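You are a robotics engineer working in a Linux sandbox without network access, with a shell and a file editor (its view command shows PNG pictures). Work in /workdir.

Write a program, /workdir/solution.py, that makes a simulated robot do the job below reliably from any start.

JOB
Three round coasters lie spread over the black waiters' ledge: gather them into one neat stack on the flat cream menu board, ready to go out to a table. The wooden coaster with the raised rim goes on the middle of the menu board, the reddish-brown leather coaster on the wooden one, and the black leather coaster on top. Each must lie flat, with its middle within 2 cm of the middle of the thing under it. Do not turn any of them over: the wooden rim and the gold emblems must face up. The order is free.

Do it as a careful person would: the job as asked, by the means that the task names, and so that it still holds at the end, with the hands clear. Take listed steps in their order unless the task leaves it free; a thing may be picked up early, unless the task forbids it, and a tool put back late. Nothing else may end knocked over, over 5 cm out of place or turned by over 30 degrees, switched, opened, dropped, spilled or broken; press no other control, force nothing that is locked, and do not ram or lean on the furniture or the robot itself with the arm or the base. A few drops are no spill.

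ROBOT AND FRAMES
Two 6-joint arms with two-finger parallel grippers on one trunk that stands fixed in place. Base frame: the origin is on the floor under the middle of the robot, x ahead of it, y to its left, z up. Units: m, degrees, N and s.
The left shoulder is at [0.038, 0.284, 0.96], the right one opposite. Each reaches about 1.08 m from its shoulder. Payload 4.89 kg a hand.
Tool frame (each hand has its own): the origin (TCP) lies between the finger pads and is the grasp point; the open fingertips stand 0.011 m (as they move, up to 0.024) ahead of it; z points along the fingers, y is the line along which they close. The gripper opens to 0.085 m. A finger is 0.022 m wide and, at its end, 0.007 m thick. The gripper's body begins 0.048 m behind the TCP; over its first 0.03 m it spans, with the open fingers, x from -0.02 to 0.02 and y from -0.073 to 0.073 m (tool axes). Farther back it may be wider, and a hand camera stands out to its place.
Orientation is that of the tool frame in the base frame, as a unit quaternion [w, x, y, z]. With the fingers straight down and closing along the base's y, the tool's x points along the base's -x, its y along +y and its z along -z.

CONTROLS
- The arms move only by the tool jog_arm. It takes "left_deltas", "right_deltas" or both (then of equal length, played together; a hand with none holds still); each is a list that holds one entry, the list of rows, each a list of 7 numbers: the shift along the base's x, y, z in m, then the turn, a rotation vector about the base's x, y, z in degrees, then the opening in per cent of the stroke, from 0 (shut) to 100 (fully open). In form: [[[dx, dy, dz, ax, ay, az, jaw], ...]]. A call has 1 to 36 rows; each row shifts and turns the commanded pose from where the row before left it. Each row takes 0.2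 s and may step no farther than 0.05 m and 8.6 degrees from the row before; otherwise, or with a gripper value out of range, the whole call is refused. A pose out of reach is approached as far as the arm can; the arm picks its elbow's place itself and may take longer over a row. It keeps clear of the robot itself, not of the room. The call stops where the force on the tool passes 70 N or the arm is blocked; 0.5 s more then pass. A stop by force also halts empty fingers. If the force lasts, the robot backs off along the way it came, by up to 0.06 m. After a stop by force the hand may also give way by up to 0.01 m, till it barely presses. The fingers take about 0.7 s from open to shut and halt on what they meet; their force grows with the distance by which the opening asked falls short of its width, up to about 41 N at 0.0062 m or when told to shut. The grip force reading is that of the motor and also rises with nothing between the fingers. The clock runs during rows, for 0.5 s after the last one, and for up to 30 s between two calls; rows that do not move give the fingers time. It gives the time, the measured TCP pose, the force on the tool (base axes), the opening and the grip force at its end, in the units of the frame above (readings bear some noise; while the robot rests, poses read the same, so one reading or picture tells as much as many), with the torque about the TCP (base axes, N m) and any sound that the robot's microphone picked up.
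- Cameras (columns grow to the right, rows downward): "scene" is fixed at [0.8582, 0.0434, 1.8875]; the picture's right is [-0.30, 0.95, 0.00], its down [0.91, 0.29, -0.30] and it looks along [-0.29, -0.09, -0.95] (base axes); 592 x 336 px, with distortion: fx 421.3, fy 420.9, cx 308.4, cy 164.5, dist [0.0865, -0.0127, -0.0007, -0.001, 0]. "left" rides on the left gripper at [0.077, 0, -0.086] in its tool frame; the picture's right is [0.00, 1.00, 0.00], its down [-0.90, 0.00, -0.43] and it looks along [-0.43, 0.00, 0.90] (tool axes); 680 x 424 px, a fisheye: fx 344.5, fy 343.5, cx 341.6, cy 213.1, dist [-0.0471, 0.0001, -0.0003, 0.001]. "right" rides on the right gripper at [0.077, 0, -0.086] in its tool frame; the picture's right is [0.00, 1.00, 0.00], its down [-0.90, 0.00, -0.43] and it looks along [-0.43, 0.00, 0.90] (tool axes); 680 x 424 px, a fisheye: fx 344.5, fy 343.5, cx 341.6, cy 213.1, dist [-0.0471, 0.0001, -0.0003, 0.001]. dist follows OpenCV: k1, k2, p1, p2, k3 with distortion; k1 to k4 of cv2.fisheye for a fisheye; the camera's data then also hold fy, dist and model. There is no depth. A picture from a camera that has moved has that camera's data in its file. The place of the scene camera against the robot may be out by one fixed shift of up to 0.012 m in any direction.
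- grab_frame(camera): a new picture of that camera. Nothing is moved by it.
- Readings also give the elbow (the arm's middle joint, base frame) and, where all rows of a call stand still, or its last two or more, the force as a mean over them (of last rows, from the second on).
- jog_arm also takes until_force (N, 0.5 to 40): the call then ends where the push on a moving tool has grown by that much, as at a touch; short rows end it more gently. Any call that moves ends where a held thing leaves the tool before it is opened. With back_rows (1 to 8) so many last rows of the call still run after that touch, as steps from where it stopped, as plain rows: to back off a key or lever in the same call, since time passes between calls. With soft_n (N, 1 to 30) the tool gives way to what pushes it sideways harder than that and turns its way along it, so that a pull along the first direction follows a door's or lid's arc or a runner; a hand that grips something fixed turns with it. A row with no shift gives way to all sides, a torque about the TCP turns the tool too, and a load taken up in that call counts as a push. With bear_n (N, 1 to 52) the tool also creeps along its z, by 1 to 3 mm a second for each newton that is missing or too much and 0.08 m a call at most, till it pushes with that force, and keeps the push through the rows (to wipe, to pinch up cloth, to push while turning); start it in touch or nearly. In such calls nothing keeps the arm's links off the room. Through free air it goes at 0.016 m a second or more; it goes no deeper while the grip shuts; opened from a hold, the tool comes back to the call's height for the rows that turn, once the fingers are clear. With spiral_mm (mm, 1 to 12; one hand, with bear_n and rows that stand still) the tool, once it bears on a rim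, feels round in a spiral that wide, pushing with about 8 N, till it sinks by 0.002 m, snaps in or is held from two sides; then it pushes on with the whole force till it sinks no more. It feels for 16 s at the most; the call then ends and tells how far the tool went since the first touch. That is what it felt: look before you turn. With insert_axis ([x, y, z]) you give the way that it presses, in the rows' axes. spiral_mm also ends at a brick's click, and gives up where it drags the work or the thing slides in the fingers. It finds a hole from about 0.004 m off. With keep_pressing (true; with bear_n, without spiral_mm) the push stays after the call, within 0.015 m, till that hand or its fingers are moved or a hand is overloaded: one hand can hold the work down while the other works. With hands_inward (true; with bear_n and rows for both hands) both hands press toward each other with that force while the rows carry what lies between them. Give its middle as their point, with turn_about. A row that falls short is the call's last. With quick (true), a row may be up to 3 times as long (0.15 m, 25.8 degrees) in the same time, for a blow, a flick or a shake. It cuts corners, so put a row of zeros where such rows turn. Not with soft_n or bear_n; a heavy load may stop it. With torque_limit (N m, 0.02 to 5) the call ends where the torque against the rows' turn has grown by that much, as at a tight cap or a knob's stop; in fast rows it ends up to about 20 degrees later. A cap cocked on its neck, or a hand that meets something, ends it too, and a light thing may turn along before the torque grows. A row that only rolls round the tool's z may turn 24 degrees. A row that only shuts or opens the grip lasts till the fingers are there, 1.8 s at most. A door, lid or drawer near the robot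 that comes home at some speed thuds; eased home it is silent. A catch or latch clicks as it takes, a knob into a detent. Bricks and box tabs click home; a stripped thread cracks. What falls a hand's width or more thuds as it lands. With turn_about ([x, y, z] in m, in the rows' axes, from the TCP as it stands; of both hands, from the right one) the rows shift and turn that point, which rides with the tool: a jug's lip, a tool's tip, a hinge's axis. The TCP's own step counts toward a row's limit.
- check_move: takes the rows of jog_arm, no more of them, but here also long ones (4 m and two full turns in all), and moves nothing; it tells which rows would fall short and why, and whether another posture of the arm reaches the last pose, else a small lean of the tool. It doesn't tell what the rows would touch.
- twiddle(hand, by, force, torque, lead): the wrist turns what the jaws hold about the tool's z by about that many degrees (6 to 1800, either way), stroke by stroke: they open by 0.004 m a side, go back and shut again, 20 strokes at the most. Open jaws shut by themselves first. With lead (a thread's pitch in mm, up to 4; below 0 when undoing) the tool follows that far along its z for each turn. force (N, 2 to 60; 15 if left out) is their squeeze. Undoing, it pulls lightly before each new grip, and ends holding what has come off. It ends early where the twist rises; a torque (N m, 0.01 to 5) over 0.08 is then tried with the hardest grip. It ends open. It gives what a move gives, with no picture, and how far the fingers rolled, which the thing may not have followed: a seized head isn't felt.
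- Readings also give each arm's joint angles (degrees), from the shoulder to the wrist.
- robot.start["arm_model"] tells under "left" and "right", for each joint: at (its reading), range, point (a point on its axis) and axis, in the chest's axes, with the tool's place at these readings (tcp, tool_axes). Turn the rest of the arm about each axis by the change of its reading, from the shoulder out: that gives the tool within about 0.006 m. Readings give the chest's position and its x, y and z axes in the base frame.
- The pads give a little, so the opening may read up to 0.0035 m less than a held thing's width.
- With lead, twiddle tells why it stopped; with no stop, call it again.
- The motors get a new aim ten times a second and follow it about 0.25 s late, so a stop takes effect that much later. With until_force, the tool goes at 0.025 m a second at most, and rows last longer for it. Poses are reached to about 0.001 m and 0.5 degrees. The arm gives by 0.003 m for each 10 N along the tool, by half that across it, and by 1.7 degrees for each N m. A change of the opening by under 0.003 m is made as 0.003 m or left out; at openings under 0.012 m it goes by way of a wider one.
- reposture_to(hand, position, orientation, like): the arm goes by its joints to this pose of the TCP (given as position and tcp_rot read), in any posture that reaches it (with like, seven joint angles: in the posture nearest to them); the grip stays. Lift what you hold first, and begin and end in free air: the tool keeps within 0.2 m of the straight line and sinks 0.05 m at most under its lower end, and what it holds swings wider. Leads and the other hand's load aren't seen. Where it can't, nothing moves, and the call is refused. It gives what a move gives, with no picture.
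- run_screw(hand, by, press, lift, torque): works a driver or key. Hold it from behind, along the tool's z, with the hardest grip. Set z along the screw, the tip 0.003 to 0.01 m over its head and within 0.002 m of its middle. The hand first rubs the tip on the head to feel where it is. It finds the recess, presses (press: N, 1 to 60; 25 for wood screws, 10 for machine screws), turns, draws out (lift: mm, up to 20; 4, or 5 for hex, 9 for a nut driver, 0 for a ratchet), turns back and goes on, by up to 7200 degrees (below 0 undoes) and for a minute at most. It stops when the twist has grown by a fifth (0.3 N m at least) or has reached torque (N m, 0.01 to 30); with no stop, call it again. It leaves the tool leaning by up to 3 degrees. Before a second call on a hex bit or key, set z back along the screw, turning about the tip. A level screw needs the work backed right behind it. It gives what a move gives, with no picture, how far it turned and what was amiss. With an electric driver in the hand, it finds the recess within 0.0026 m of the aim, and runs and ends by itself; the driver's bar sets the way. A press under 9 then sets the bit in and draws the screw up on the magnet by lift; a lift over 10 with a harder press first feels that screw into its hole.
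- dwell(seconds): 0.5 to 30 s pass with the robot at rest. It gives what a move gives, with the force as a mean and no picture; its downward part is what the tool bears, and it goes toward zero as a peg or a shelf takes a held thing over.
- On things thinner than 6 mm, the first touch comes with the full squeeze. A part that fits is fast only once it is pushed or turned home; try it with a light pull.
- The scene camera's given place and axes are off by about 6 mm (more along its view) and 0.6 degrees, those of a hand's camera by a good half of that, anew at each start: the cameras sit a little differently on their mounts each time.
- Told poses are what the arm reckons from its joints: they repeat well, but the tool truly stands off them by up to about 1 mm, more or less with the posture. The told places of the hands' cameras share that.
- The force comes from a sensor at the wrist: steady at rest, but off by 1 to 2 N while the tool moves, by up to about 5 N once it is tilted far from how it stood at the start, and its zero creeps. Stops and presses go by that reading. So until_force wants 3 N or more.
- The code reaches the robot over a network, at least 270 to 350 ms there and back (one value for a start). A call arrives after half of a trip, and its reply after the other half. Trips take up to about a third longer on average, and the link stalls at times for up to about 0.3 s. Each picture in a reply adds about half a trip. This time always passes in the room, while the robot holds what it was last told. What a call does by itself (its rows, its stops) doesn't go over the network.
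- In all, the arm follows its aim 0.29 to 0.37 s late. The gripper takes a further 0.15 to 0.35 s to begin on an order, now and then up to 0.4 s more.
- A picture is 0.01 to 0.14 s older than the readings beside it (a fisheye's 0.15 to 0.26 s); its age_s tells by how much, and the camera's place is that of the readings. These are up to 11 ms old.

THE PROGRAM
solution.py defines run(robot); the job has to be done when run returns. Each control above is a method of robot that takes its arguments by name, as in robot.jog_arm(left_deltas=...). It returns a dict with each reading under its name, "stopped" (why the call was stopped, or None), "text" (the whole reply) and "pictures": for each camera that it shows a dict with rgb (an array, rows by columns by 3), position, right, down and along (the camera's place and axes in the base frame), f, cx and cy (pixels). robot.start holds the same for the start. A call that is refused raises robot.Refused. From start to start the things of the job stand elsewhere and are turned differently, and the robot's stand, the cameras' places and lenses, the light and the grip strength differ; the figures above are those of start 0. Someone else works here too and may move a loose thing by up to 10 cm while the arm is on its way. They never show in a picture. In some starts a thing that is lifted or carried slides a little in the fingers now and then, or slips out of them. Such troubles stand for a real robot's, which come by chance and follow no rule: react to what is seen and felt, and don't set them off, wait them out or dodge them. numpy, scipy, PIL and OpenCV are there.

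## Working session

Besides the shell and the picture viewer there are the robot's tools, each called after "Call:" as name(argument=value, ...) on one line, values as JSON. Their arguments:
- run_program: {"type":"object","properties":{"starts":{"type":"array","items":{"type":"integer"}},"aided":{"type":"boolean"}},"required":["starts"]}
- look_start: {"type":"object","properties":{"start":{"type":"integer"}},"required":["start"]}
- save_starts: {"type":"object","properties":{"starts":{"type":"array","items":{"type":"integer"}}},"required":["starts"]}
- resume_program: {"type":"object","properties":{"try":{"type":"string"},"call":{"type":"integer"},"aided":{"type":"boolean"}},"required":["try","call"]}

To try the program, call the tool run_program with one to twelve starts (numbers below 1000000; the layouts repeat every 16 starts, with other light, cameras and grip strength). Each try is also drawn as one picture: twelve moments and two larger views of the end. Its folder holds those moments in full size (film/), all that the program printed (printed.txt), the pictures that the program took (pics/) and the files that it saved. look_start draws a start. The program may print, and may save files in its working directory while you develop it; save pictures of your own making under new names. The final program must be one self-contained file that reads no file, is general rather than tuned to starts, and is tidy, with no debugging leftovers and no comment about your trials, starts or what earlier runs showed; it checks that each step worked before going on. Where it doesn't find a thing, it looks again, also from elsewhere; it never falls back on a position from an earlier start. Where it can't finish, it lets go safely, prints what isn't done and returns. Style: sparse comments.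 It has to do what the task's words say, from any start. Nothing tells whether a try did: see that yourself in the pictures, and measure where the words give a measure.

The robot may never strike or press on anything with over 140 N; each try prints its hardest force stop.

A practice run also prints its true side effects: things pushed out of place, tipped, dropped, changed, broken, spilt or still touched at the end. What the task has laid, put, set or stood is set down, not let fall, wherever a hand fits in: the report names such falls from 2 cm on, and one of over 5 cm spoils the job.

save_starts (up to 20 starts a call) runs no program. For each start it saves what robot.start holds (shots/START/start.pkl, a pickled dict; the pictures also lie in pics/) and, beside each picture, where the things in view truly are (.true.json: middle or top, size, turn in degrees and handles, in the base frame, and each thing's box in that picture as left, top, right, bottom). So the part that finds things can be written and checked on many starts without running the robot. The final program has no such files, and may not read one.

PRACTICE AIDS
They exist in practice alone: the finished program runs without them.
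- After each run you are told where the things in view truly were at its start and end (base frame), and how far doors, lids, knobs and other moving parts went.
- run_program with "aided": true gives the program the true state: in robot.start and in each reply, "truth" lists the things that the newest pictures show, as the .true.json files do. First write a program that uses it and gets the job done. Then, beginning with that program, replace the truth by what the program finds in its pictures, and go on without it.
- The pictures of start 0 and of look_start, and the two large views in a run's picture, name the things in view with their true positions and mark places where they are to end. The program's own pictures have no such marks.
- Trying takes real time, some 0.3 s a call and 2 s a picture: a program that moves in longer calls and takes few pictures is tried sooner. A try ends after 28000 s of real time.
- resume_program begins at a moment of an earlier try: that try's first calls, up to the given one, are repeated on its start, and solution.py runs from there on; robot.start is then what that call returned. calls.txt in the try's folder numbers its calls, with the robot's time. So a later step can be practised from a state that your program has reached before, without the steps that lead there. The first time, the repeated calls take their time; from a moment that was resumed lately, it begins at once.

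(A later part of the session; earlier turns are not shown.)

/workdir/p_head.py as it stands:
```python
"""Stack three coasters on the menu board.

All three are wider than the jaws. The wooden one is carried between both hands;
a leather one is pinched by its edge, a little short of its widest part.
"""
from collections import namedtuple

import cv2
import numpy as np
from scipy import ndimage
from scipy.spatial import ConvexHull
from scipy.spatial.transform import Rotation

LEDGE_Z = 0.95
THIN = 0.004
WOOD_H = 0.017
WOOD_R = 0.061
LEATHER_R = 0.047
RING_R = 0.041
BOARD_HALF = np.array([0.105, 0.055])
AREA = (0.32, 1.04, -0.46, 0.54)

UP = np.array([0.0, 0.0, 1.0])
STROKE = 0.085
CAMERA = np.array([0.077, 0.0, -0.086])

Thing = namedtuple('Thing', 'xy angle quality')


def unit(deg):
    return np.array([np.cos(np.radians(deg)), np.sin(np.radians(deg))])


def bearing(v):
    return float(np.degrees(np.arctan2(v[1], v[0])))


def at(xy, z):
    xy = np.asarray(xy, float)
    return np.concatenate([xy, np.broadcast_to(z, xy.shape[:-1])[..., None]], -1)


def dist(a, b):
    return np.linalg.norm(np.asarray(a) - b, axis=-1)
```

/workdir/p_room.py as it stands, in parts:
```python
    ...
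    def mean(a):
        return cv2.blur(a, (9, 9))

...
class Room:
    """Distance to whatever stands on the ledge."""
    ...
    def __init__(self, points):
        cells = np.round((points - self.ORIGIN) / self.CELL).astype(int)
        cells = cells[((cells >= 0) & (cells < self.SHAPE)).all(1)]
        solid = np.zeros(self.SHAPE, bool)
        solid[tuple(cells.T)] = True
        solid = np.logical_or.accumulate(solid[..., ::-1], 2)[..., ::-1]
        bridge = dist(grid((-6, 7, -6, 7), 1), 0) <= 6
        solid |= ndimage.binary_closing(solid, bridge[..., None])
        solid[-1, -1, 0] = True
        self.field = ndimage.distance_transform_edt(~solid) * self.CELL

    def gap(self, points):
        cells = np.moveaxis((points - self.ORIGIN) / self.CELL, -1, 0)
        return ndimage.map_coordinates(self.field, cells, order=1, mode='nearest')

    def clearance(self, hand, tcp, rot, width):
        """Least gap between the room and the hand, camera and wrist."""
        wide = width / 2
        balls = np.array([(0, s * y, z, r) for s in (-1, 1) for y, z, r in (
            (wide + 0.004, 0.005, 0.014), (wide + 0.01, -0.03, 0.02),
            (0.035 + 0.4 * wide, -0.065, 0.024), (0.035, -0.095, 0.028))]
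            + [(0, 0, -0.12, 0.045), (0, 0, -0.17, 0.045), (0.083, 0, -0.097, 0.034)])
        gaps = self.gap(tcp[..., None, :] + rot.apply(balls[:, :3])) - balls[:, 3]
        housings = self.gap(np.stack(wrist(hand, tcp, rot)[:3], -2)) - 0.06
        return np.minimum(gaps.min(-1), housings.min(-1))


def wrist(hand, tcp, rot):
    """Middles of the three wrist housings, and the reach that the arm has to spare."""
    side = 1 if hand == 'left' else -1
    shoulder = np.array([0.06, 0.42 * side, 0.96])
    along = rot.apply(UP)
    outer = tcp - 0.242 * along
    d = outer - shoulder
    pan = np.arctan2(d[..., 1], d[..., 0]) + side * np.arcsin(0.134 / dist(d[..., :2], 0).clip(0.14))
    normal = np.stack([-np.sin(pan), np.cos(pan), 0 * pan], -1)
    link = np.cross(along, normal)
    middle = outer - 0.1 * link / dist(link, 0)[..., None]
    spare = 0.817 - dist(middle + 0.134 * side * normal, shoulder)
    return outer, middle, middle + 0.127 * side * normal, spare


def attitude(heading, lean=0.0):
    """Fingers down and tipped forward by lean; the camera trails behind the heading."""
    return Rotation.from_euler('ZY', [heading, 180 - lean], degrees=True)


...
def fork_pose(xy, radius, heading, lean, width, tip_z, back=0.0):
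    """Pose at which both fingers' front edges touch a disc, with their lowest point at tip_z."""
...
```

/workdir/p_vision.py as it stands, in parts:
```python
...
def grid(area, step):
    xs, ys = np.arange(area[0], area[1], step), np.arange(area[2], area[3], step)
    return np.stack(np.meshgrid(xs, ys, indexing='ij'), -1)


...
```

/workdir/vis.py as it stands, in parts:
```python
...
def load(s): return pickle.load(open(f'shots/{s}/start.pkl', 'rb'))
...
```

View /workdir/v/m.png

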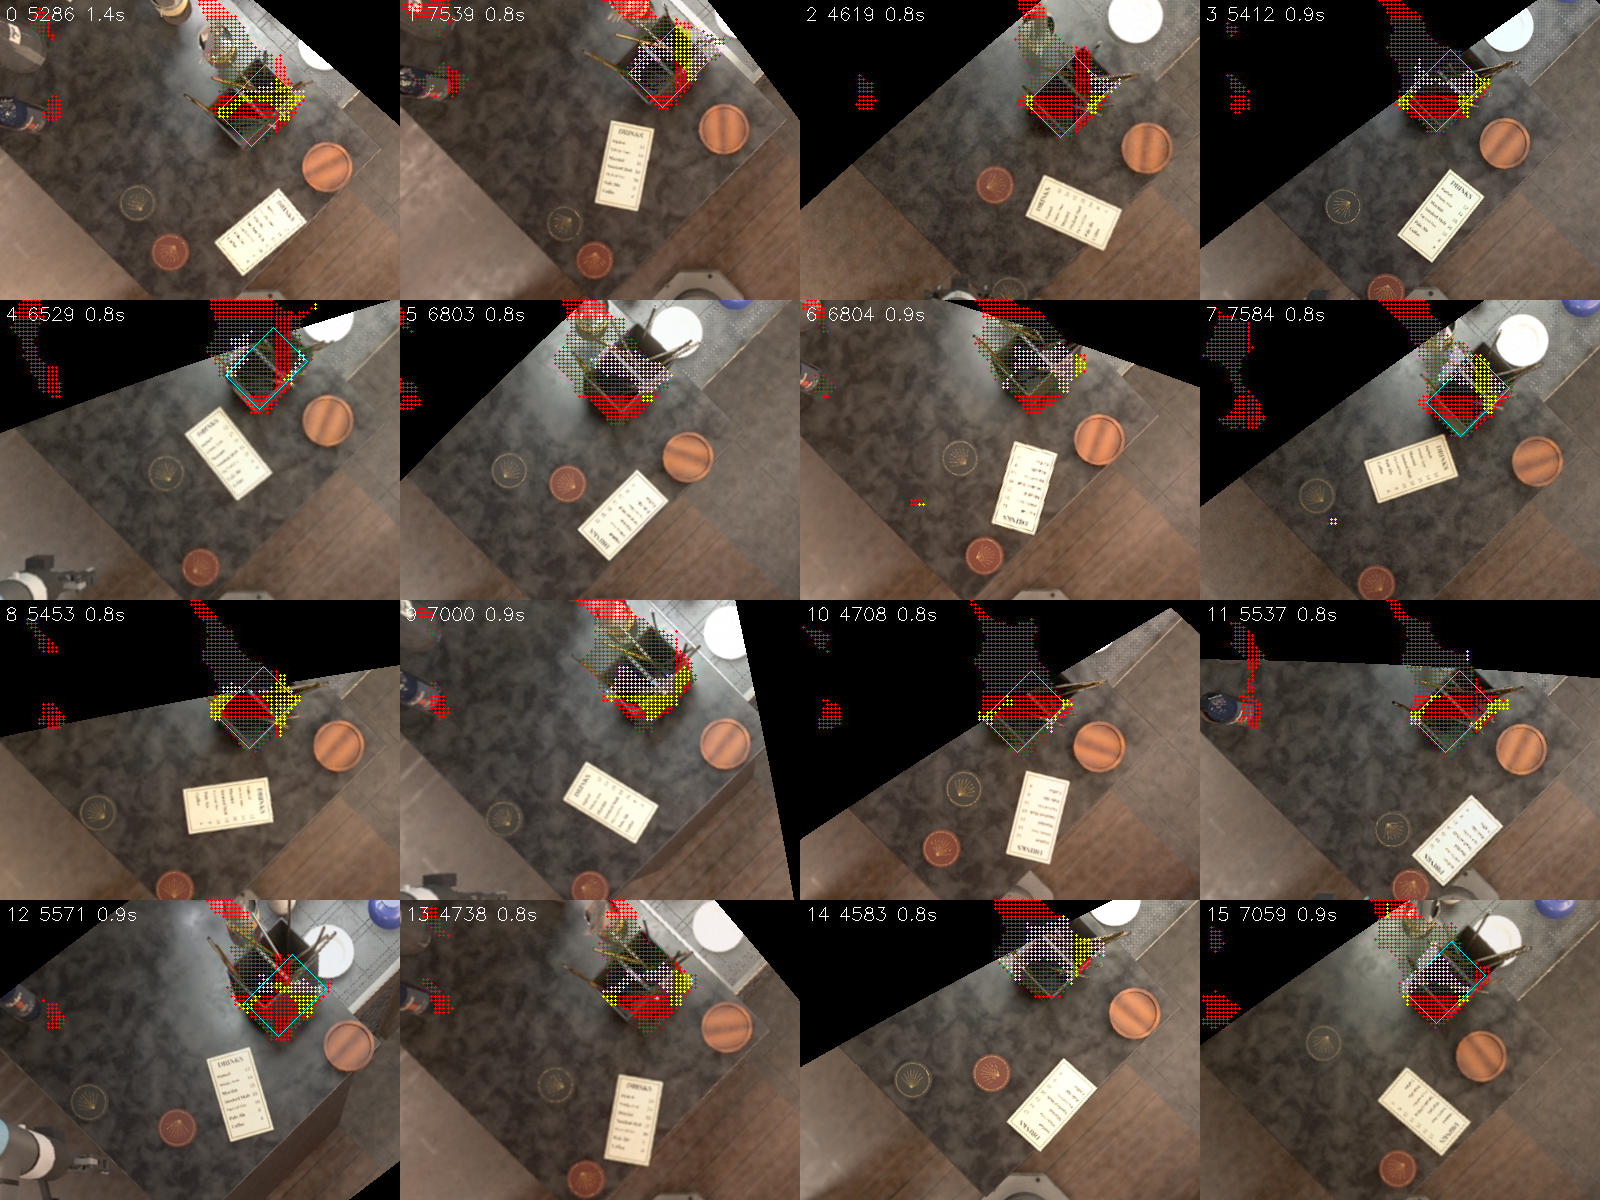

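```bash
cd /workdir && cat e5.py | head -60; python3 - <<'E'
exec(open('p_head.py').read() + open('p_vision.py').read() + open('p_room.py').read())
import pickle
from scipy.spatial import cKDTree
r=pickle.load(open('v/rooms.pkl','rb'))
for s,(P,t) in r.items():
    n=cKDTree(P[:,:2]).query_ball_point(P[:,:2],0.05,return_length=True)
    near=(P[:,0]<0.84)
    print(s,len(P),'near',near.sum(), n[near].max() if near.any() else '', P[near].mean(0).round(2) if near.any() else '', 'sparse<40',(n<40).sum(), np.unique(P[(n<40)&(P[:,0]<1.1)&(abs(P[:,1])<0.45)].round(1),axis=0).tolist())
st=pickle.load(open('shots/0/start.pkl','rb'))
for h in ('left','right'):
    m=st['arm_model'][h]
    print(h,[(j['at'],j['range']) for j in m['joints']] if 'joints' in m else m)
E
```

```text
def run(robot):
    B = Body(robot); Z = 0.95
    c = np.array([0.811, -0.16, Z])
    w = 0.06; B.jaw = dict(left=w / 0.085 * 100, right=w / 0.085 * 100)
    hl, hr = -72, 102
    oL, RL = fork('left', hl, 15, w, 0.061, 0.0055)
    oR, RR = fork('right', hr, 15, w, 0.061, 0.0055)
    pl, pr = c + oL - 0.01 * unit(hl), c + oR - 0.01 * unit(hr)
    B.go({'left': (pl + 0.06 * UP - 0.03 * unit(hl), RL), 'right': (pr + 0.05 * UP - 0.02 * unit(hr), RR)}); B.show('above')
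    B.go({'left': (pl, RL), 'right': (pr, RR)}, step=0.01, hold=2); B.show('down')
    print(pl, pr)
    axis = oR - oL; axis[2] = 0; axis /= np.linalg.norm(axis)
    B.shift({'left': 0.016 * unit(hl), 'right': 0.016 * unit(hr)}, step=0.002, until_force=4); B.show('meet')
    true(robot, 'wooden coaster', 'left')
    for k in range(3):
        B.shift({'left': 0.0015 * axis, 'right': -0.0015 * axis}, hold=3); B.show('squeeze')
    true(robot, 'wooden coaster', 'left')
    B.shift({'left': 0.012 * UP, 'right': 0.012 * UP}, step=0.004, hold=3); B.show('lift')
    true(robot, 'wooden coaster', 'right')
    for part in (0.03 * unit(135), 0.12 * unit(135), 0.06 * unit(45), 0.06 * unit(45)):
        B.shift({'left': part, 'right': part}, step=0.006, hold=2); B.show('carry')
        print('      gap', (B.pos('right') - B.pos('left')).round(4))
        true(robot, 'wooden coaster', 'left')
    B.shift({'left': -0.02 * UP, 'right': -0.02 * UP}, step=0.002, until_force=3); B.show('set')
    true(robot, 'wooden coaster', 'left')
    B.shift({'left': -0.015 * axis, 'right': 0.015 * axis}, step=0.002); B.show('release')
    true(robot, 'wooden coaster', 'left')
0 5286 near 6 435 [ 0.84 -0.04  1.07] sparse<40 1 []
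1 7539 near 0   sparse<40 3 []
2 4619 near 0   sparse<40 11 [[1.1, 0.1, 1.0]]
3 5412 near 0   sparse<40 1 []
4 6529 near 0   sparse<40 38 [[1.1, 0.1, 1.0]]
5 6803 near 0   sparse<40 27 [[1.0, 0.2, 1.0], [1.1, 0.2, 1.0]]
6 6804 near 26 26 [0.69 0.3  1.09] sparse<40 41 [[0.7, 0.3, 1.1], [1.1, 0.1, 1.0], [1.1, 0.2, 1.0]]
7 7584 near 33 33 [0.64 0.26 1.1 ] sparse<40 43 [[0.6, 0.3, 1.1], [0.7, 0.3, 1.1]]
8 5453 near 88 532 [ 0.83 -0.03  1.08] sparse<40 4 []
9 7000 near 0   sparse<40 13 [[1.0, 0.1, 1.0]]
10 4708 near 266 430 [0.83 0.05 1.07] sparse<40 26 []
11 5537 near 271 482 [ 0.83 -0.02  1.06] sparse<40 9 [[1.1, -0.1, 1.2]]
12 5571 near 0   sparse<40 13 [[1.1, 0.0, 1.0]]
13 4738 near 0   sparse<40 8 [[1.1, 0.1, 1.0]]
14 4583 near 0   sparse<40 1 []
15 7059 near 0   sparse<40 15 [[1.1, 0.1, 1.0], [1.1, 0.2, 1.0]]
left {'at': [9.22, -0.44, 0.0, 85.83, 85.39, 90.0, 9.21], 'range': [[-170.0, 170.0], [-95.0, 112.0], [0.0, 0.0], [2.0, 164.0], [-66.0, 273.0], [-170.0, 170.0], [-175.0, 175.0]], 'point': [[0.06, 0.42, 0.0], [0.0379, 0.2838, 0.0], [0.0379, 0.2838, 0.0], [0.0557, 0.4136, 0.425], [0.4414, 0.351, 0.4565], [0.421, 0.2257, 0.4565], [0.5197, 0.2097, 0.3564]], 'axis': [[0.0, 0.0, -1.0], [0.1602, 0.9871, 0.0], [0.0, 0.0, 0.0], [0.1602, 0.9871, 0.0], [-0.1602, -0.9871, 0.0], [0.9871, -0.1602, -0.0001], [0.0001, 0.0, 1.0]], 'slides': [False, False, False, False, False, False, False], 'tcp': [0.5197, 0.2097, 0.2144], 'tool_axes': [[-1.0, 0.0001, 0.0001], [0.0001, 1.0, 0.0], [-0.0001, 0.0, -1.0]]}
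right {'at': [12.08, 2.56, 0.0, 82.26, 84.84, 90.0, 12.08], 'range': [[-170.0, 170.0], [-95.0, 112.0], [0.0, 0.0], [2.0, 164.0], [-66.0, 273.0], [-170.0, 170.0], [-175.0, 175.0]], 'point': [[0.06, -0.42, 0.0], [0.0311, -0.2851, 0.0], [0.0311, -0.2851, 0.0], [0.0771, -0.4092, 0.4246], [0.4589, -0.3275, 0.46], [0.4323, -0.2033, 0.46], [0.5301, -0.1823, 0.36]], 'axis': [[0.0, 0.0, 1.0], [-0.2093, 0.9778, 0.0], [0.0, 0.0, 0.0], [-0.2093, 0.9778, 0.0], [0.2093, -0.9778, 0.0], [-0.9778, -0.2093, -0.0003], [0.0003, 0.0, -1.0]], 'slides': [False, False, False, False, False, False, False], 'tcp': [0.5301, -0.1823, 0.2179], 'tool_axes': [[-1.0, -0.0001, -0.0003], [-0.0001, 1.0, 0.0], [0.0003, 0.0, -1.0]]}
```

```bash
cd /workdir && python3 - <<'E'
import re
s=open('p_room.py').read()
s=s.replace("""        solid = np.zeros(self.SHAPE, bool)
        solid[tuple(cells.T)] = True
""","""        counts = np.zeros(self.SHAPE)
        np.add.at(counts, tuple(cells.T), 1)
        crowd = ndimage.uniform_filter(counts.sum(2), 13) * 13**2
        solid = (counts > 0) & (crowd > 100)[..., None]
""")
s=s.replace('''    def clearance(self, hand, tcp, rot, width):
        """Least gap between the room and the hand, camera and wrist."""
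''','''    def slack(self, hand, tcp, rot, width):
        """Least of the arm's spare reach and the room's gap to hand, camera and wrist."""
''')
s=s.replace("""        housings = self.gap(np.stack(wrist(hand, tcp, rot)[:3], -2)) - 0.06
        return np.minimum(gaps.min(-1), housings.min(-1))
""","""        housings, spare = wrist(hand, tcp, rot)
        return np.min([gaps.min(-1), self.gap(housings).min(0) - 0.06, spare], 0)
""")
s=s.replace("""    side = 1 if hand == 'left' else -1
    shoulder = np.array([0.06, 0.42 * side, 0.96])
""","""    shoulder = ARM_ROOT[hand]
    side = np.sign(shoulder[1])
""")
s=s.replace("    return outer, middle, middle + 0.127 * side * normal, spare","    return np.array([outer, middle, middle + 0.127 * side * normal]), spare")
open('p_room.py','w').write(s)
s=open('p_head.py').read()
s=s.replace("""UP = np.array""","""RADIUS = {'wood': WOOD_R, 'red': LEATHER_R, 'black': LEATHER_R}
HEIGHT = {'board': THIN, 'wood': WOOD_H, 'red': THIN, 'black': THIN}
UNDER = {'wood': 'board', 'red': 'wood', 'black': 'red'}
LEATHER = ('red', 'black')
LABEL = {'board': 'menu board', 'wood': 'wooden coaster',
         'red': 'reddish-brown coaster', 'black': 'black coaster'}

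HANDS = ('left', 'right')
ARM_ROOT = {'left': np.array([0.06, 0.42, 0.96]), 'right': np.array([0.06, -0.42, 0.96])}
PARK = {'left': np.array([0.45, 0.45, 1.22]), 'right': np.array([0.45, -0.45, 1.22])}
UP = np.array""")
s=s.replace("from scipy.spatial import ConvexHull\n","from scipy.spatial import Delaunay\n")
open('p_head.py','w').write(s)
E
cat > p_plan.py <<'E'
# ---------------------------------------------------------------- planning

WOOD_LEAN = 15
WOOD_JAWS = {'left': 0.024, 'right': 0.066}
ROOMY = 0.03


def wood_fork(hand, xy, axis, base, back=0.0, width=None):
    """The two hands face each other along axis, their fingertips on the wooden coaster's wall."""
    heading = axis if hand == 'left' else axis + 180
    return fork_pose(xy, WOOD_R, heading, WOOD_LEAN, width or WOOD_JAWS[hand], base + 0.006, back)


def leather_fork(xy, heading, tip_z, back=0.0):
    return fork_pose(xy, LEATHER_R, heading, 0, STROKE, tip_z, back)


class Layout:
    """The things where they were last seen, and the ways to move them."""

    def __init__(self):
        self.things = {}
        self.room = Room(np.zeros((0, 3)))

    def xy(self, name):
        return self.things[name].xy

    def bottom_up(self):
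        """Of two leather coasters that overlap, the one seen more fully lies on top."""
        return sorted(self.things, key=lambda n: (n != 'board', n != 'wood', self.things[n].quality))

    def outside(self, name, xy):
        thing = self.things[name]
        if name != 'board':
            return dist(xy, thing.xy) - RADIUS[name]
        local = (xy - thing.xy) @ np.c_[unit(thing.angle), unit(thing.angle + 90)]
        return (np.abs(local) - BOARD_HALF).max(-1)

    def level(self, xy, without):
        """Height of the surface at xy, with one thing taken away."""
        z = np.full(xy.shape[:-1], LEDGE_Z)
        for name in self.bottom_up():
            if name != without:
                z[self.outside(name, xy) < 0] = self.base(name) + HEIGHT[name]
        return z

    def base(self, name):
        """Height of whatever is under a thing's middle."""
        order = self.bottom_up()
        under = [n for n in order[:order.index(name)] if self.outside(n, self.xy(name)) < 0]
        return self.base(under[-1]) + HEIGHT[under[-1]] if under else LEDGE_Z

    def free_radius(self, xy, without):
        gaps = [self.outside(n, xy) for n in self.things if n != without]
        return np.min([*gaps, self.room.gap(at(xy, LEDGE_Z + 0.02))], 0)

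    def free_spots(self, name, known_ledge):
        """Empty places among the points known to be on the ledge."""
        spots = grid(AREA, 0.015).reshape(-1, 2)
        spots = spots[Delaunay(known_ledge, qhull_options='QJ').find_simplex(spots) >= 0]
        return spots[self.free_radius(spots, name) > RADIUS[name] + 0.02]

    def plan_wood(self, known_ledge):
        """Where to pick the wooden coaster up, the hands' axis, and the heading to drag it there."""
        start, goal = self.xy('wood'), self.xy('board')
        spots = np.vstack([start, self.free_spots('wood', known_ledge)])
        way = np.linspace(start, spots, 12)
        headings = np.arange(-20, 81, 20)
        drags = np.array([self.room.slack('right', at(way, LEDGE_Z + 0.04), attitude(h, 20), 0.012).min(0)
                          for h in headings]).clip(max=ROOMY)
        drag = np.where(self.free_radius(way, 'wood').min(0) > WOOD_R - 0.003, drags.max(0), -1)
        drag[0] = ROOMY
        way = np.linspace(spots, goal, 12)
        disc = self.room.gap(at(way, LEDGE_Z + 0.02)) - WOOD_R
        axes = np.arange(-140, -25, 10)
        carries = np.array([
            np.min([disc, *(self.room.slack(h, *wood_fork(h, way, a, LEDGE_Z + 0.008), 0.076)
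                            for h in HANDS)], (0, 1)) for a in axes])
        slack = np.minimum(carries, drag)
        far = dist(spots, start)
        score = slack - 0.05 * far - 0.006 * (far > 0) - 3e-5 * np.abs(axes + 80)[:, None]
        a, s = np.unravel_index(score.argmax(), score.shape)
        return slack[a, s], spots[s], axes[a], headings[drags[:, s].argmax()]

    def plan_leather(self, name, goal, failed=()):
        """Hand and heading that suit both ends, or None."""
        start, base = self.xy(name), self.base(name)
        way = np.linspace(start, goal, 10)
        feet = grid((-0.06, -0.003, 0.036, 0.058), 0.005).reshape(-1, 2)
        feet = np.vstack([feet, feet * (1, -1)])
        nose = unit(np.arange(-70, 71, 10)).T * LEATHER_R + (0.016, 0)
        plans = []
        for hand in HANDS:
            for heading in np.arange(-150, 151, 10):
                slack = self.room.slack(hand, *leather_fork(way, heading, LEDGE_Z + 0.03), STROKE).min()
                frame = np.array([unit(heading), unit(heading + 90)])
                steps = self.level(start + feet @ frame, name) - base
                blocked = self.level(start + nose @ frame, name) > base + 0.001
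                cost = (12 * np.mean(steps > 0.001) + np.mean(steps < -0.001) + 1.5 * blocked.mean()
                        + 60 * max(ROOMY - slack, 0) + (heading / 100)**2
                        + 0.6 * sum(abs(heading - h) < 25 for h in failed))
                if slack > 0.005:
                    plans.append((cost, hand, heading))
        return min(plans)[1:] if plans else None


E
cat > tp.py <<'E'
exec(''.join(open(f'p_{p}.py').read() for p in ('head','vision','room','plan')))
import pickle,time
rooms=pickle.load(open('v/rooms.pkl','rb'))
def lay(s):
    P,t=rooms[s]; L=Layout(); L.room=Room(P)
    for n,x in zip(('wood','board','red','black'),t): L.things[n]=Thing(np.array(x['centre'][:2]),x['yaw']+90,1)
    return L
if __name__=='__main__':
  rng=np.random.default_rng(0)
  for s in range(16):
    L=lay(s); K=np.array([t.xy for t in L.things.values()])
    t0=time.time(); sl,spot,ax,h=L.plan_wood(K); dt=time.time()-t0
    print(s,f'slack {sl:.3f} drag {(spot-L.xy("wood")).round(3)} axis {ax} head {h} {dt:.2f}s', end=' ')
    T=dict(L.things)
    L.things['wood']=Thing(L.xy('board'),0,1)
    t0=time.time()
    print([L.plan_leather(n,L.xy('board')) for n in LEATHER], f'{time.time()-t0:.2f}s')
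E
python3 tp.py
```

```text
0 slack 0.030 drag [0. 0.] axis -60 head -20 0.05s [('left', np.int64(0)), ('left', np.int64(0))] 0.12s
1 slack 0.030 drag [-0.056  0.083] axis -80 head -20 0.05s [('left', np.int64(0)), ('left', np.int64(20))] 0.10s
2 slack 0.030 drag [-0.03   0.028] axis -60 head -20 0.04s [('left', np.int64(0)), ('left', np.int64(0))] 0.10s
3 slack 0.030 drag [-0.031  0.028] axis -60 head -20 0.04s [('left', np.int64(0)), ('left', np.int64(0))] 0.10s
4 slack 0.002 drag [-0.068  0.06 ] axis -80 head -20 0.05s [('left', np.int64(0)), ('left', np.int64(0))] 0.10s
5 slack 0.030 drag [0. 0.] axis -80 head -20 0.03s [('left', np.int64(0)), ('left', np.int64(0))] 0.11s
6 slack 0.026 drag [0. 0.] axis -70 head -20 0.01s [('left', np.int64(0)), ('left', np.int64(0))] 0.06s
7 slack 0.030 drag [-0.106  0.141] axis -110 head -20 0.03s [('left', np.int64(0)), ('left', np.int64(0))] 0.05s
8 slack 0.014 drag [-0.069  0.085] axis -70 head -20 0.02s [('left', np.int64(0)), ('left', np.int64(0))] 0.05s
9 slack 0.029 drag [-0.031  0.029] axis -70 head -20 0.02s [('left', np.int64(0)), ('left', np.int64(0))] 0.05s
10 slack 0.020 drag [0. 0.] axis -60 head -20 0.01s [('left', np.int64(0)), ('left', np.int64(0))] 0.05s
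11 slack 0.022 drag [0. 0.] axis -50 head -20 0.03s [('left', np.int64(0)), ('left', np.int64(-10))] 0.10s
12 slack 0.027 drag [-0.057  0.13 ] axis -80 head -20 0.04s [('left', np.int64(0)), ('left', np.int64(0))] 0.10s
13 slack 0.030 drag [-0.052  0.052] axis -60 head -20 0.05s [('left', np.int64(0)), ('left', np.int64(0))] 0.12s
14 slack 0.021 drag [-0.069  0.086] axis -70 head -20 0.05s [('left', np.int64(0)), ('left', np.int64(0))] 0.10s
15 slack 0.030 drag [0. 0.] axis -60 head -20 0.05s [('left', np.int64(0)), ('left', np.int64(0))] 0.10s
```

```bash
cd /workdir && cat > tp2.py <<'E'
from tp import *
for s in (4,8,1,10,11,14):
    L=lay(s); K=np.array([t.xy for t in L.things.values()])
    sl,spot,ax,h=L.plan_wood(K)
    way=np.linspace(spot,L.xy('board'),12)
    print(s,sl.round(3),spot,ax)
    print(' disc',(L.room.gap(at(way,LEDGE_Z+0.02))-WOOD_R).round(3))
    for hand in HANDS:
        tcp,rot=wood_fork(hand,way,ax,LEDGE_Z+0.008)
        print(' ',hand,L.room.slack(hand,tcp,rot,0.076).round(3),'spare',wrist(hand,tcp,rot)[1][[0,-1]].round(3))
    w=np.linspace(L.xy('wood'),spot,12)
    print(' drag',[(h,L.room.slack('right',at(w,LEDGE_Z+0.04),attitude(h,20),0.012).min().round(3)) for h in range(-20,81,20)])
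E
python3 tp2.py | sed 's/np.float64//g'
```

```text
4 0.002 [ 0.845 -0.16 ] -80
 disc [0.056 0.045 0.035 0.027 0.023 0.021 0.023 0.024 0.025 0.029 0.036 0.045]
  left [0.006 0.016 0.024 0.032 0.039 0.05  0.057 0.065 0.072 0.079 0.086 0.093] spare [0.006 0.093]
  right [0.063 0.061 0.06  0.058 0.056 0.046 0.034 0.023 0.012 0.003 0.002 0.002] spare [0.063 0.031]
 drag [(-20, (0.065)), (0, (0.078)), (20, (0.093)), (40, (0.084)), (60, (0.065)), (80, (0.039))]
8 0.014 [ 0.77 -0.16] -70
 disc [0.047 0.045 0.045 0.038 0.033 0.032 0.033 0.039 0.047 0.057 0.07  0.082]
  left [0.014 0.018 0.029 0.041 0.053 0.065 0.078 0.093 0.109 0.126 0.142 0.159] spare [0.084 0.233]
  right [0.095 0.08  0.066 0.055 0.045 0.038 0.036 0.037 0.031 0.024 0.023 0.029] spare [0.109 0.128]
 drag [(-20, (0.063)), (0, (0.077)), (20, (0.089)), (40, (0.092)), (60, (0.089)), (80, (0.081))]
1 0.03 [ 0.83 -0.13] -80
 disc [0.056 0.052 0.05  0.05  0.052 0.055 0.059 0.065 0.072 0.081 0.091 0.102]
  left [0.033 0.043 0.052 0.062 0.071 0.08  0.089 0.097 0.106 0.114 0.121 0.129] spare [0.033 0.129]
  right [0.072 0.072 0.072 0.064 0.055 0.048 0.045 0.041 0.039 0.042 0.045 0.05 ] spare [0.072 0.058]
 drag [(-20, (0.073)), (0, (0.087)), (20, (0.096)), (40, (0.097)), (60, (0.09)), (80, (0.063))]
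10 0.02 [ 0.819 -0.139] -60
 disc [0.059 0.056 0.056 0.059 0.063 0.061 0.063 0.064 0.069 0.076 0.086 0.098]
  left [0.024 0.02  0.02  0.022 0.028 0.04  0.056 0.074 0.092 0.111 0.13  0.15 ] spare [0.068 0.281]
  right [0.038 0.05  0.062 0.074 0.076 0.076 0.073 0.075 0.081 0.08  0.08  0.081] spare [0.038 0.153]
 drag [(-20, (0.065)), (0, (0.079)), (20, (0.094)), (40, (0.101)), (60, (0.102)), (80, (0.093))]
11 0.022 [ 0.822 -0.189] -50
 disc [0.043 0.047 0.052 0.056 0.06  0.065 0.072 0.083 0.097 0.114 0.132 0.152]
  left [0.022 0.027 0.033 0.048 0.068 0.088 0.109 0.131 0.154 0.178 0.201 0.226] spare [0.047 0.306]
  right [0.022 0.028 0.037 0.05  0.055 0.059 0.063 0.068 0.072 0.077 0.087 0.101] spare [0.022 0.185]
 drag [(-20, (0.056)), (0, (0.069)), (20, (0.084)), (40, (0.087)), (60, (0.08)), (80, (0.065))]
14 0.021 [ 0.86 -0.13] -70
 disc [0.067 0.073 0.081 0.091 0.101 0.113 0.126 0.14  0.154 0.168 0.183 0.197]
  left [0.025 0.042 0.059 0.076 0.092 0.109 0.125 0.142 0.158 0.175 0.191 0.207] spare [0.025 0.207]
  right [0.021 0.032 0.044 0.055 0.066 0.077 0.087 0.097 0.107 0.117 0.127 0.136] spare [0.021 0.136]
 drag [(-20, (0.064)), (0, (0.075)), (20, (0.077)), (40, (0.068)), (60, (0.05)), (80, (0.023))]
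```

```bash
cd /workdir && python3 - <<'E'
s=open('p_plan.py').read()
a=s.index("    def plan_wood"); b=s.index("    def plan_leather")
s=s[:a]+'''    def plan_wood(self, known_ledge):
        """Where to pick the wooden coaster up, and the hands' axis there and at the board."""
        start, goal = self.xy('wood'), self.xy('board')
        spots = np.vstack([start, self.free_spots('wood', known_ledge)])
        spots = spots[dist(spots, start) < 0.3]
        way = np.linspace(start, spots, 12)
        drag = self.room.slack('right', *drag_pose(way, LEDGE_Z + WOOD_H), 0.012).min(0)
        drag[self.free_radius(way, 'wood').min(0) < WOOD_R - 0.003] = -1
        drag[0] = ROOMY

        way = np.linspace(spots, goal, 12)
        disc = self.room.gap(at(way, LEDGE_Z + 0.02)) - WOOD_R
        axes = np.arange(-150, -15, 5)
        table = np.array([
            np.min([disc, *(self.room.slack(h, *wood_fork(h, way, a, LEDGE_Z + 0.008), STROKE)
                            for h in HANDS)], 0) for a in axes])
        ends = grid((0, len(axes)) * 2, 1).reshape(-1, 2)
        turning = np.linspace(ends[:, 0], ends[:, 1], len(way)).round().astype(int)
        carry = table[turning, np.arange(len(way))[:, None]].min(0)
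        slack = np.minimum(carry, drag).clip(max=ROOMY)
        far = dist(spots, start)
        twist = np.abs(axes[ends] + 80).sum(1) + 3 * np.ptp(axes[ends], axis=1)
        score = slack - 0.05 * far - 0.006 * (far > 0) - 2e-5 * twist[:, None]
        e, s = np.unravel_index(score.argmax(), score.shape)
        return (spots[s], *axes[ends[e]]) if slack[e, s] > 0.003 else None, slack[e, s]

'''+s[b:]
s=s.replace('''def leather_fork''','''def drag_pose(xy, top):
    """Shut fingertips on a thing's top."""
    return at(xy + 0.004 * unit(20), top + 0.026), attitude(20, 20)


def leather_fork''')
open('p_plan.py','w').write(s)
s=open('tp.py').read()
s=s.replace("sl,spot,ax,h=L.plan_wood(K)","(spot,ax,h),sl=L.plan_wood(K)").replace("head {h}","-> {h}")
s+='''
  res=[]
  for s in range(16):
    L=lay(s); T=dict(L.things); out=[]
    for k in range(12):
        L.things=dict(T); n=('wood','board')[k%2]
        while True:
            L.things[n]=T[n]._replace(xy=T[n].xy+unit(rng.uniform(0,360))*rng.uniform(0.04,0.1))
            p=L.xy(n)
            rim=p+unit(np.arange(0,360,20)).T*WOOD_R if n=='wood' else p+grid((-1,1.1,-1,1.1),0.25).reshape(-1,2)*BOARD_HALF@np.array([unit(T[n].angle),unit(T[n].angle+90)])
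            edge=min((T[m].xy@unit(45)) for m in T)
            if L.free_radius(rim,n).min()>-0.005 and p@unit(45)>edge-0.01: break
        K=np.array([t.xy for t in T.values()]+[p])
        pl,sl=L.plan_wood(K)
        L.things['wood']=Thing(L.xy('board'),0,1)
        lp=[L.plan_leather(m,L.xy('board')) for m in LEATHER]
        out.append(f"{n[0]}{sl*1000:.0f}"+(str(p.round(2)) if sl<0.01 else '')+('!' if None in lp else ''))
    print(s,' '.join(out))
'''
open('tp.py','w').write(s)
E
python3 tp.py | sed 's/np.int64//g'
```

```text
0 slack 0.030 drag [0. 0.] axis -65 -> -65 0.02s [('left', (0)), ('left', (0))] 0.05s
1 slack 0.030 drag [-0.056  0.068] axis -75 -> -75 0.02s [('left', (0)), ('left', (20))] 0.06s
2 slack 0.030 drag [-0.03   0.028] axis -55 -> -55 0.02s [('left', (0)), ('left', (0))] 0.06s
3 slack 0.030 drag [-0.031  0.028] axis -60 -> -60 0.02s [('left', (0)), ('left', (0))] 0.05s
4 slack 0.021 drag [-0.068  0.06 ] axis -70 -> -100 0.07s [('left', (0)), ('left', (0))] 0.07s
5 slack 0.030 drag [0. 0.] axis -80 -> -80 0.03s [('left', (0)), ('left', (0))] 0.05s
6 slack 0.026 drag [0. 0.] axis -70 -> -70 0.01s [('left', (0)), ('left', (0))] 0.05s
7 slack 0.030 drag [-0.061  0.081] axis -85 -> -110 0.04s [('left', (0)), ('left', (0))] 0.05s
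8 slack 0.030 drag [-0.069  0.085] axis -60 -> -80 0.02s [('left', (0)), ('left', (0))] 0.06s
9 slack 0.030 drag [-0.031  0.029] axis -65 -> -65 0.03s [('left', (0)), ('left', (0))] 0.05s
10 slack 0.027 drag [0. 0.] axis -55 -> -25 0.01s [('left', (0)), ('left', (0))] 0.05s
11 slack 0.030 drag [-0.052  0.044] axis -50 -> -50 0.02s [('left', (0)), ('left', (-10))] 0.05s
12 slack 0.028 drag [-0.057  0.13 ] axis -75 -> -80 0.02s [('left', (0)), ('left', (0))] 0.06s
13 slack 0.030 drag [-0.052  0.052] axis -60 -> -60 0.08s [('left', (0)), ('left', (0))] 0.08s
14 slack 0.021 drag [-0.069  0.086] axis -70 -> -70 0.07s [('left', (0)), ('left', (0))] 0.09s
15 slack 0.030 drag [0. 0.] axis -65 -> -65 0.07s [('left', (0)), ('left', (0))] 0.08s
0 w30 b30 w30 b30 w30 b30 w30 b30 w24 b30 w30 b30
1 w30 b30 w-68[ 0.95 -0.17] b30 w30 b-25[ 0.73 -0.03] w30 b-7[ 0.8  -0.03] w-63[ 0.95 -0.16] b-10[ 0.88 -0.  ]! w24 b-25[0.89 0.03]!
2 w-26[ 0.89 -0.18] b-2[ 0.74 -0.14] w24 b30 w30 b30 w30 b30 w30 b-2[ 0.74 -0.1 ] w26 b25
3 w-24[ 0.89 -0.12] b17 w30 b17 w30 b17 w-47[ 0.93 -0.13] b16 w-27[ 0.92 -0.12] b30 w30 b17
4 w21 b-14[ 0.84 -0.03] w-19[ 0.9  -0.13] b-34[ 0.88 -0.02]! w21 b30 w21 b0[ 0.78 -0.06] w21 b-15[ 0.87 -0.02]! w-76[ 0.96 -0.16] b0[ 0.82 -0.02]
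5 w30 b30 w26 b30 w30 b30 w30 b30 w30 b30 w30 b30
6 w30 b26 w30 b26 w30 b26 w30 b26 w30 b26 w30 b26
7 w30 b-13[0.81 0.  ] w30 b30 w30 b30 w30 b30 w30 b30 w30 b3[0.83 0.05]
8 w30 b13 w-29[ 0.87 -0.15] b19 w30 b30 w28 b-25[0.77 0.  ] w30 b-34[0.78 0.02] w30 b30
9 w30 b30 w30 b30 w30 b30 w30 b30 w30 b30 w30 b30
10 w20 b5[0.72 0.04] w30 b20 w24 b1[0.72 0.05] w20 b17 w-39[ 0.86 -0.05] b30 w20 b17
11 w30 b18 w30 b20 w30 b20 w-24[ 0.85 -0.15] b20 w30 b20 w30 b20
12 w28 b30 w28 b13 w28 b30 w-26[ 0.88 -0.22] b30 w28 b30 w28 b21
13 w30 b30 w30 b21 w30 b21 w30 b21 w30 b30 w30 b30
14 w21 b30 w21 b-27[ 0.77 -0.03] w21 b6[ 0.74 -0.  ] w21 b21 w21 b30 w12 b-14[ 0.72 -0.05]
15 w30 b30 w30 b30 w23 b30 w30 b30 w-26[ 0.87 -0.04] b30 w-26[ 0.85 -0.02] b30
```

```bash
cd /workdir && cat > p_plan.py <<'E'
# ---------------------------------------------------------------- planning

ROOMY = 0.03
WOOD_JAWS = {'left': 0.024, 'right': 0.066}

Carry = namedtuple('Carry', 'spot lean first_axis last_axis')


def wood_fork(hand, xy, axis, lean, base, back=0.0, width=None):
    """The two hands face each other along axis, their fingertips on the wooden coaster's wall."""
    heading = axis if hand == 'left' else axis + 180
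    tip_z = base + 0.012 - 0.022 * np.sin(np.radians(lean))
    return fork_pose(xy, WOOD_R, heading, lean, width or WOOD_JAWS[hand], tip_z, back)


def leather_fork(xy, heading, tip_z, back=0.0):
    return fork_pose(xy, LEATHER_R, heading, 0, STROKE, tip_z, back)


def drag_pose(xy, top):
    """Shut fingertips on a thing's top."""
    return at(xy + 0.002 * unit(20), top + 0.026), attitude(20, 20)


class Layout:
    """The things where they were last seen, and the ways to move them."""

    def __init__(self):
        self.things = {}
        self.on_ledge = []
        self.room = Room(np.zeros((0, 3)))

    def xy(self, name):
        return self.things[name].xy

    def bottom_up(self):
        """Of two leather coasters that overlap, the one seen more fully lies on top."""
        return sorted(self.things, key=lambda n: (n != 'board', n != 'wood', self.things[n].quality))

    def outside(self, name, xy):
        thing = self.things[name]
        if name != 'board':
            return dist(xy, thing.xy) - RADIUS[name]
        local = (xy - thing.xy) @ np.c_[unit(thing.angle), unit(thing.angle + 90)]
        return (np.abs(local) - BOARD_HALF).max(-1)

    def level(self, xy, without):
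        """Height of the surface at xy, with one thing taken away."""
        z = np.full(xy.shape[:-1], LEDGE_Z)
        for name in self.bottom_up():
            if name != without:
                z[self.outside(name, xy) < 0] = self.top(name)
        return z

    def base(self, name):
        """Height of whatever is under a thing's middle."""
        order = self.bottom_up()
        under = [n for n in order[:order.index(name)] if self.outside(n, self.xy(name)) < 0]
        return self.top(under[-1]) if under else LEDGE_Z

    def top(self, name):
        return self.base(name) + HEIGHT[name]

    def free_radius(self, xy, without):
        gaps = [self.outside(n, xy) for n in self.things if n != without]
        return np.min([*gaps, self.room.gap(at(xy, LEDGE_Z + 0.02))], 0)

    def free_spots(self, name, margin):
        """Empty places between the points where things have lain, and so on the ledge."""
        board = self.things['board']
        known = [*self.on_ledge, *(board.xy + s * unit(board.angle) for s in (-0.04, 0, 0.04))]
        spots = grid(AREA, 0.012).reshape(-1, 2)
        spots = spots[Delaunay(known, qhull_options='QJ').find_simplex(spots) >= 0]
        return spots[self.free_radius(spots, name) > RADIUS[name] + margin]

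    def plan_wood(self):
        """Where to drag the wooden coaster and how to carry it on from there, or None."""
        start, goal = self.xy('wood'), self.xy('board')
        spots = np.vstack([start, self.free_spots('wood', 0.004)])
        spots = spots[dist(spots, start) < 0.3]
        way = np.linspace(start, spots, 12)
        free = self.free_radius(way, 'wood').clip(max=WOOD_R + 0.02)
        drag = self.room.slack('right', *drag_pose(way, self.top('wood')), 0.012).min(0)
        drag[free.min(0) < min(free[0, 0], WOOD_R) - 0.004] = -1
        drag[0] = ROOMY
        far = dist(spots, start)
        effort = 0.05 * far + (far > 0) * (0.006 + 0.3 * (WOOD_R + 0.02 - free[-1]))

        way = np.linspace(spots, goal, 12)
        disc = self.room.gap(at(way, LEDGE_Z + 0.02)) - WOOD_R
        axes = np.arange(-150, -25, 5)
        ends = grid((0, len(axes)) * 2, 1).reshape(-1, 2)
        turning = np.linspace(ends[:, 0], ends[:, 1], len(way)).round().astype(int)
        twist = np.abs(axes[ends] + 80).sum(1) + 4 * np.ptp(axes[ends], axis=1)
        plans = []
        for lean, penalty in ((15, 0), (24, 0.016)):
            table = np.array([
                np.min([disc, *(self.room.slack(h, *wood_fork(h, way, a, lean, LEDGE_Z + 0.008), STROKE)
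                                for h in HANDS)], 0) for a in axes])
            carry = table[turning, np.arange(len(way))[:, None]].min(0)
            slack = np.minimum(carry, drag).clip(max=ROOMY)
            score = np.where(slack > 0.002, slack - effort - 3e-5 * twist[:, None] - penalty, -1)
            e, s = np.unravel_index(score.argmax(), score.shape)
            if score[e, s] > -1:
                plans.append((score[e, s], Carry(spots[s], lean, *axes[ends[e]])))
        return max(plans, key=lambda p: p[0])[1] if plans else None

    def plan_leather(self, name, goal, failed=()):
        """Hand and heading that suit both ends, or None."""
        start, base = self.xy(name), self.base(name)
        way = np.linspace(start, goal, 10)
        feet = grid((-0.06, -0.003, 0.036, 0.058), 0.005).reshape(-1, 2)
        feet = np.vstack([feet, feet * (1, -1)])
        nose = unit(np.arange(-70, 71, 10)).T * LEATHER_R + (0.016, 0)
        plans = []
        for hand in HANDS:
            for heading in range(-150, 151, 10):
                slack = self.room.slack(hand, *leather_fork(way, heading, LEDGE_Z + 0.03), STROKE).min()
                frame = np.array([unit(heading), unit(heading + 90)])
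                steps = self.level(start + feet @ frame, name) - base
                blocked = self.level(start + nose @ frame, name) > base + 0.001
                cost = (12 * np.mean(steps > 0.001) + np.mean(steps < -0.001) + 1.5 * blocked.mean()
                        + 60 * max(ROOMY - slack, 0) + (heading / 100)**2
                        + 0.6 * sum(abs(heading - h) < 25 for h in failed))
                if slack > 0.005:
                    plans.append((cost, hand, heading))
        return min(plans)[1:] if plans else None


E
cat > tp.py <<'E'
exec(''.join(open(f'p_{p}.py').read() for p in ('head','vision','room','plan')))
import pickle,time
rooms=pickle.load(open('v/rooms.pkl','rb'))
def lay(s):
    P,t=rooms[s]; L=Layout(); L.room=Room(P)
    for n,x in zip(('wood','board','red','black'),t): L.things[n]=Thing(np.array(x['centre'][:2]),x['yaw']+90,1)
    L.on_ledge=[t.xy for t in L.things.values()]
    return L
if __name__=='__main__':
  rng=np.random.default_rng(0)
  for s in range(16):
    L=lay(s); T=dict(L.things); out=[]
    t0=time.time(); pl=L.plan_wood(); dt=time.time()-t0
    print(s,f'drag {(pl.spot-L.xy("wood")).round(3)} {[int(x) for x in pl[1:]]} {dt:.2f}s', end=' ')
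    for k in range(12):
        L.things=dict(T); n=('wood','board')[k%2]
        while True:
            L.things[n]=T[n]._replace(xy=T[n].xy+unit(rng.uniform(0,360))*rng.uniform(0.04,0.1))
            p=L.xy(n)
            rim=p+unit(np.arange(0,360,20)).T*WOOD_R if n=='wood' else p+grid((-1,1.1,-1,1.1),0.25).reshape(-1,2)*BOARD_HALF@np.array([unit(T[n].angle),unit(T[n].angle+90)])
            edge=min((T[m].xy@unit(45)) for m in T)
            if L.free_radius(rim,n).min()>-0.005 and p@unit(45)>edge-0.01: break
        L.on_ledge=[t.xy for t in T.values()]+[p]
        pl=L.plan_wood()
        L.things['wood']=Thing(L.xy('board'),0,1)
        lp=[L.plan_leather(m,L.xy('board')) for m in LEATHER]
        out.append((str(pl.lean) if pl else n[0]+str(p.round(2)))+('!' if None in lp else ''))
    print(' '.join(out))
E
python3 tp.py
```

```text
0 drag [0. 0.] [15, -65, -65] 0.18s 15 15 15 15 15 15 15 15 15 15 15 15
1 drag [-0.05   0.053] [15, -70, -75] 0.18s 15 15 15 15 15 24 15 15 15 b[ 0.88 -0.  ]! 15 b[0.89 0.03]!
2 drag [-0.03   0.031] [15, -60, -60] 0.07s 15 24 15 15 15 15 15 15 15 15 15 15
3 drag [-0.034  0.034] [15, -60, -60] 0.17s 15 15 15 15 15 15 15 15 15 15 15 15
4 drag [-0.077  0.072] [15, -75, -100] 0.16s 15 15 15 b[ 0.88 -0.02]! 15 15 15 15 15 b[ 0.87 -0.02]! 15 15
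5 drag [0. 0.] [15, -80, -80] 0.10s 15 15 15 15 15 15 15 15 15 15 15 15
6 drag [0. 0.] [15, -70, -70] 0.09s 15 15 15 15 15 15 15 15 15 15 15 15
7 drag [-0.061  0.081] [15, -85, -110] 0.13s 15 b[0.81 0.  ] 15 15 15 15 15 15 15 15 15 15
8 drag [-0.063  0.073] [15, -55, -80] 0.06s 15 15 15 15 15 15 15 b[0.77 0.  ] 15 b[0.78 0.02] 15 15
9 drag [-0.034  0.032] [15, -65, -65] 0.20s 15 15 15 15 15 15 15 15 15 15 15 15
10 drag [0. 0.] [15, -55, -55] 0.10s 15 15 15 15 15 15 15 15 w[ 0.86 -0.05] 15 15 15
11 drag [-0.046  0.041] [15, -50, -50] 0.04s 15 15 15 15 15 15 15 15 15 15 15 15
12 drag [-0.063  0.106] [15, -75, -75] 0.14s 15 15 15 15 15 15 15 15 15 15 15 15
13 drag [-0.058  0.055] [15, -65, -65] 0.07s 15 15 15 15 15 15 15 15 15 15 15 15
14 drag [-0.081  0.08 ] [15, -70, -70] 0.08s 15 15 15 24 15 15 15 15 15 15 15 24
15 drag [0. 0.] [15, -65, -65] 0.10s 15 15 15 15 15 15 15 15 15 15 15 15
```

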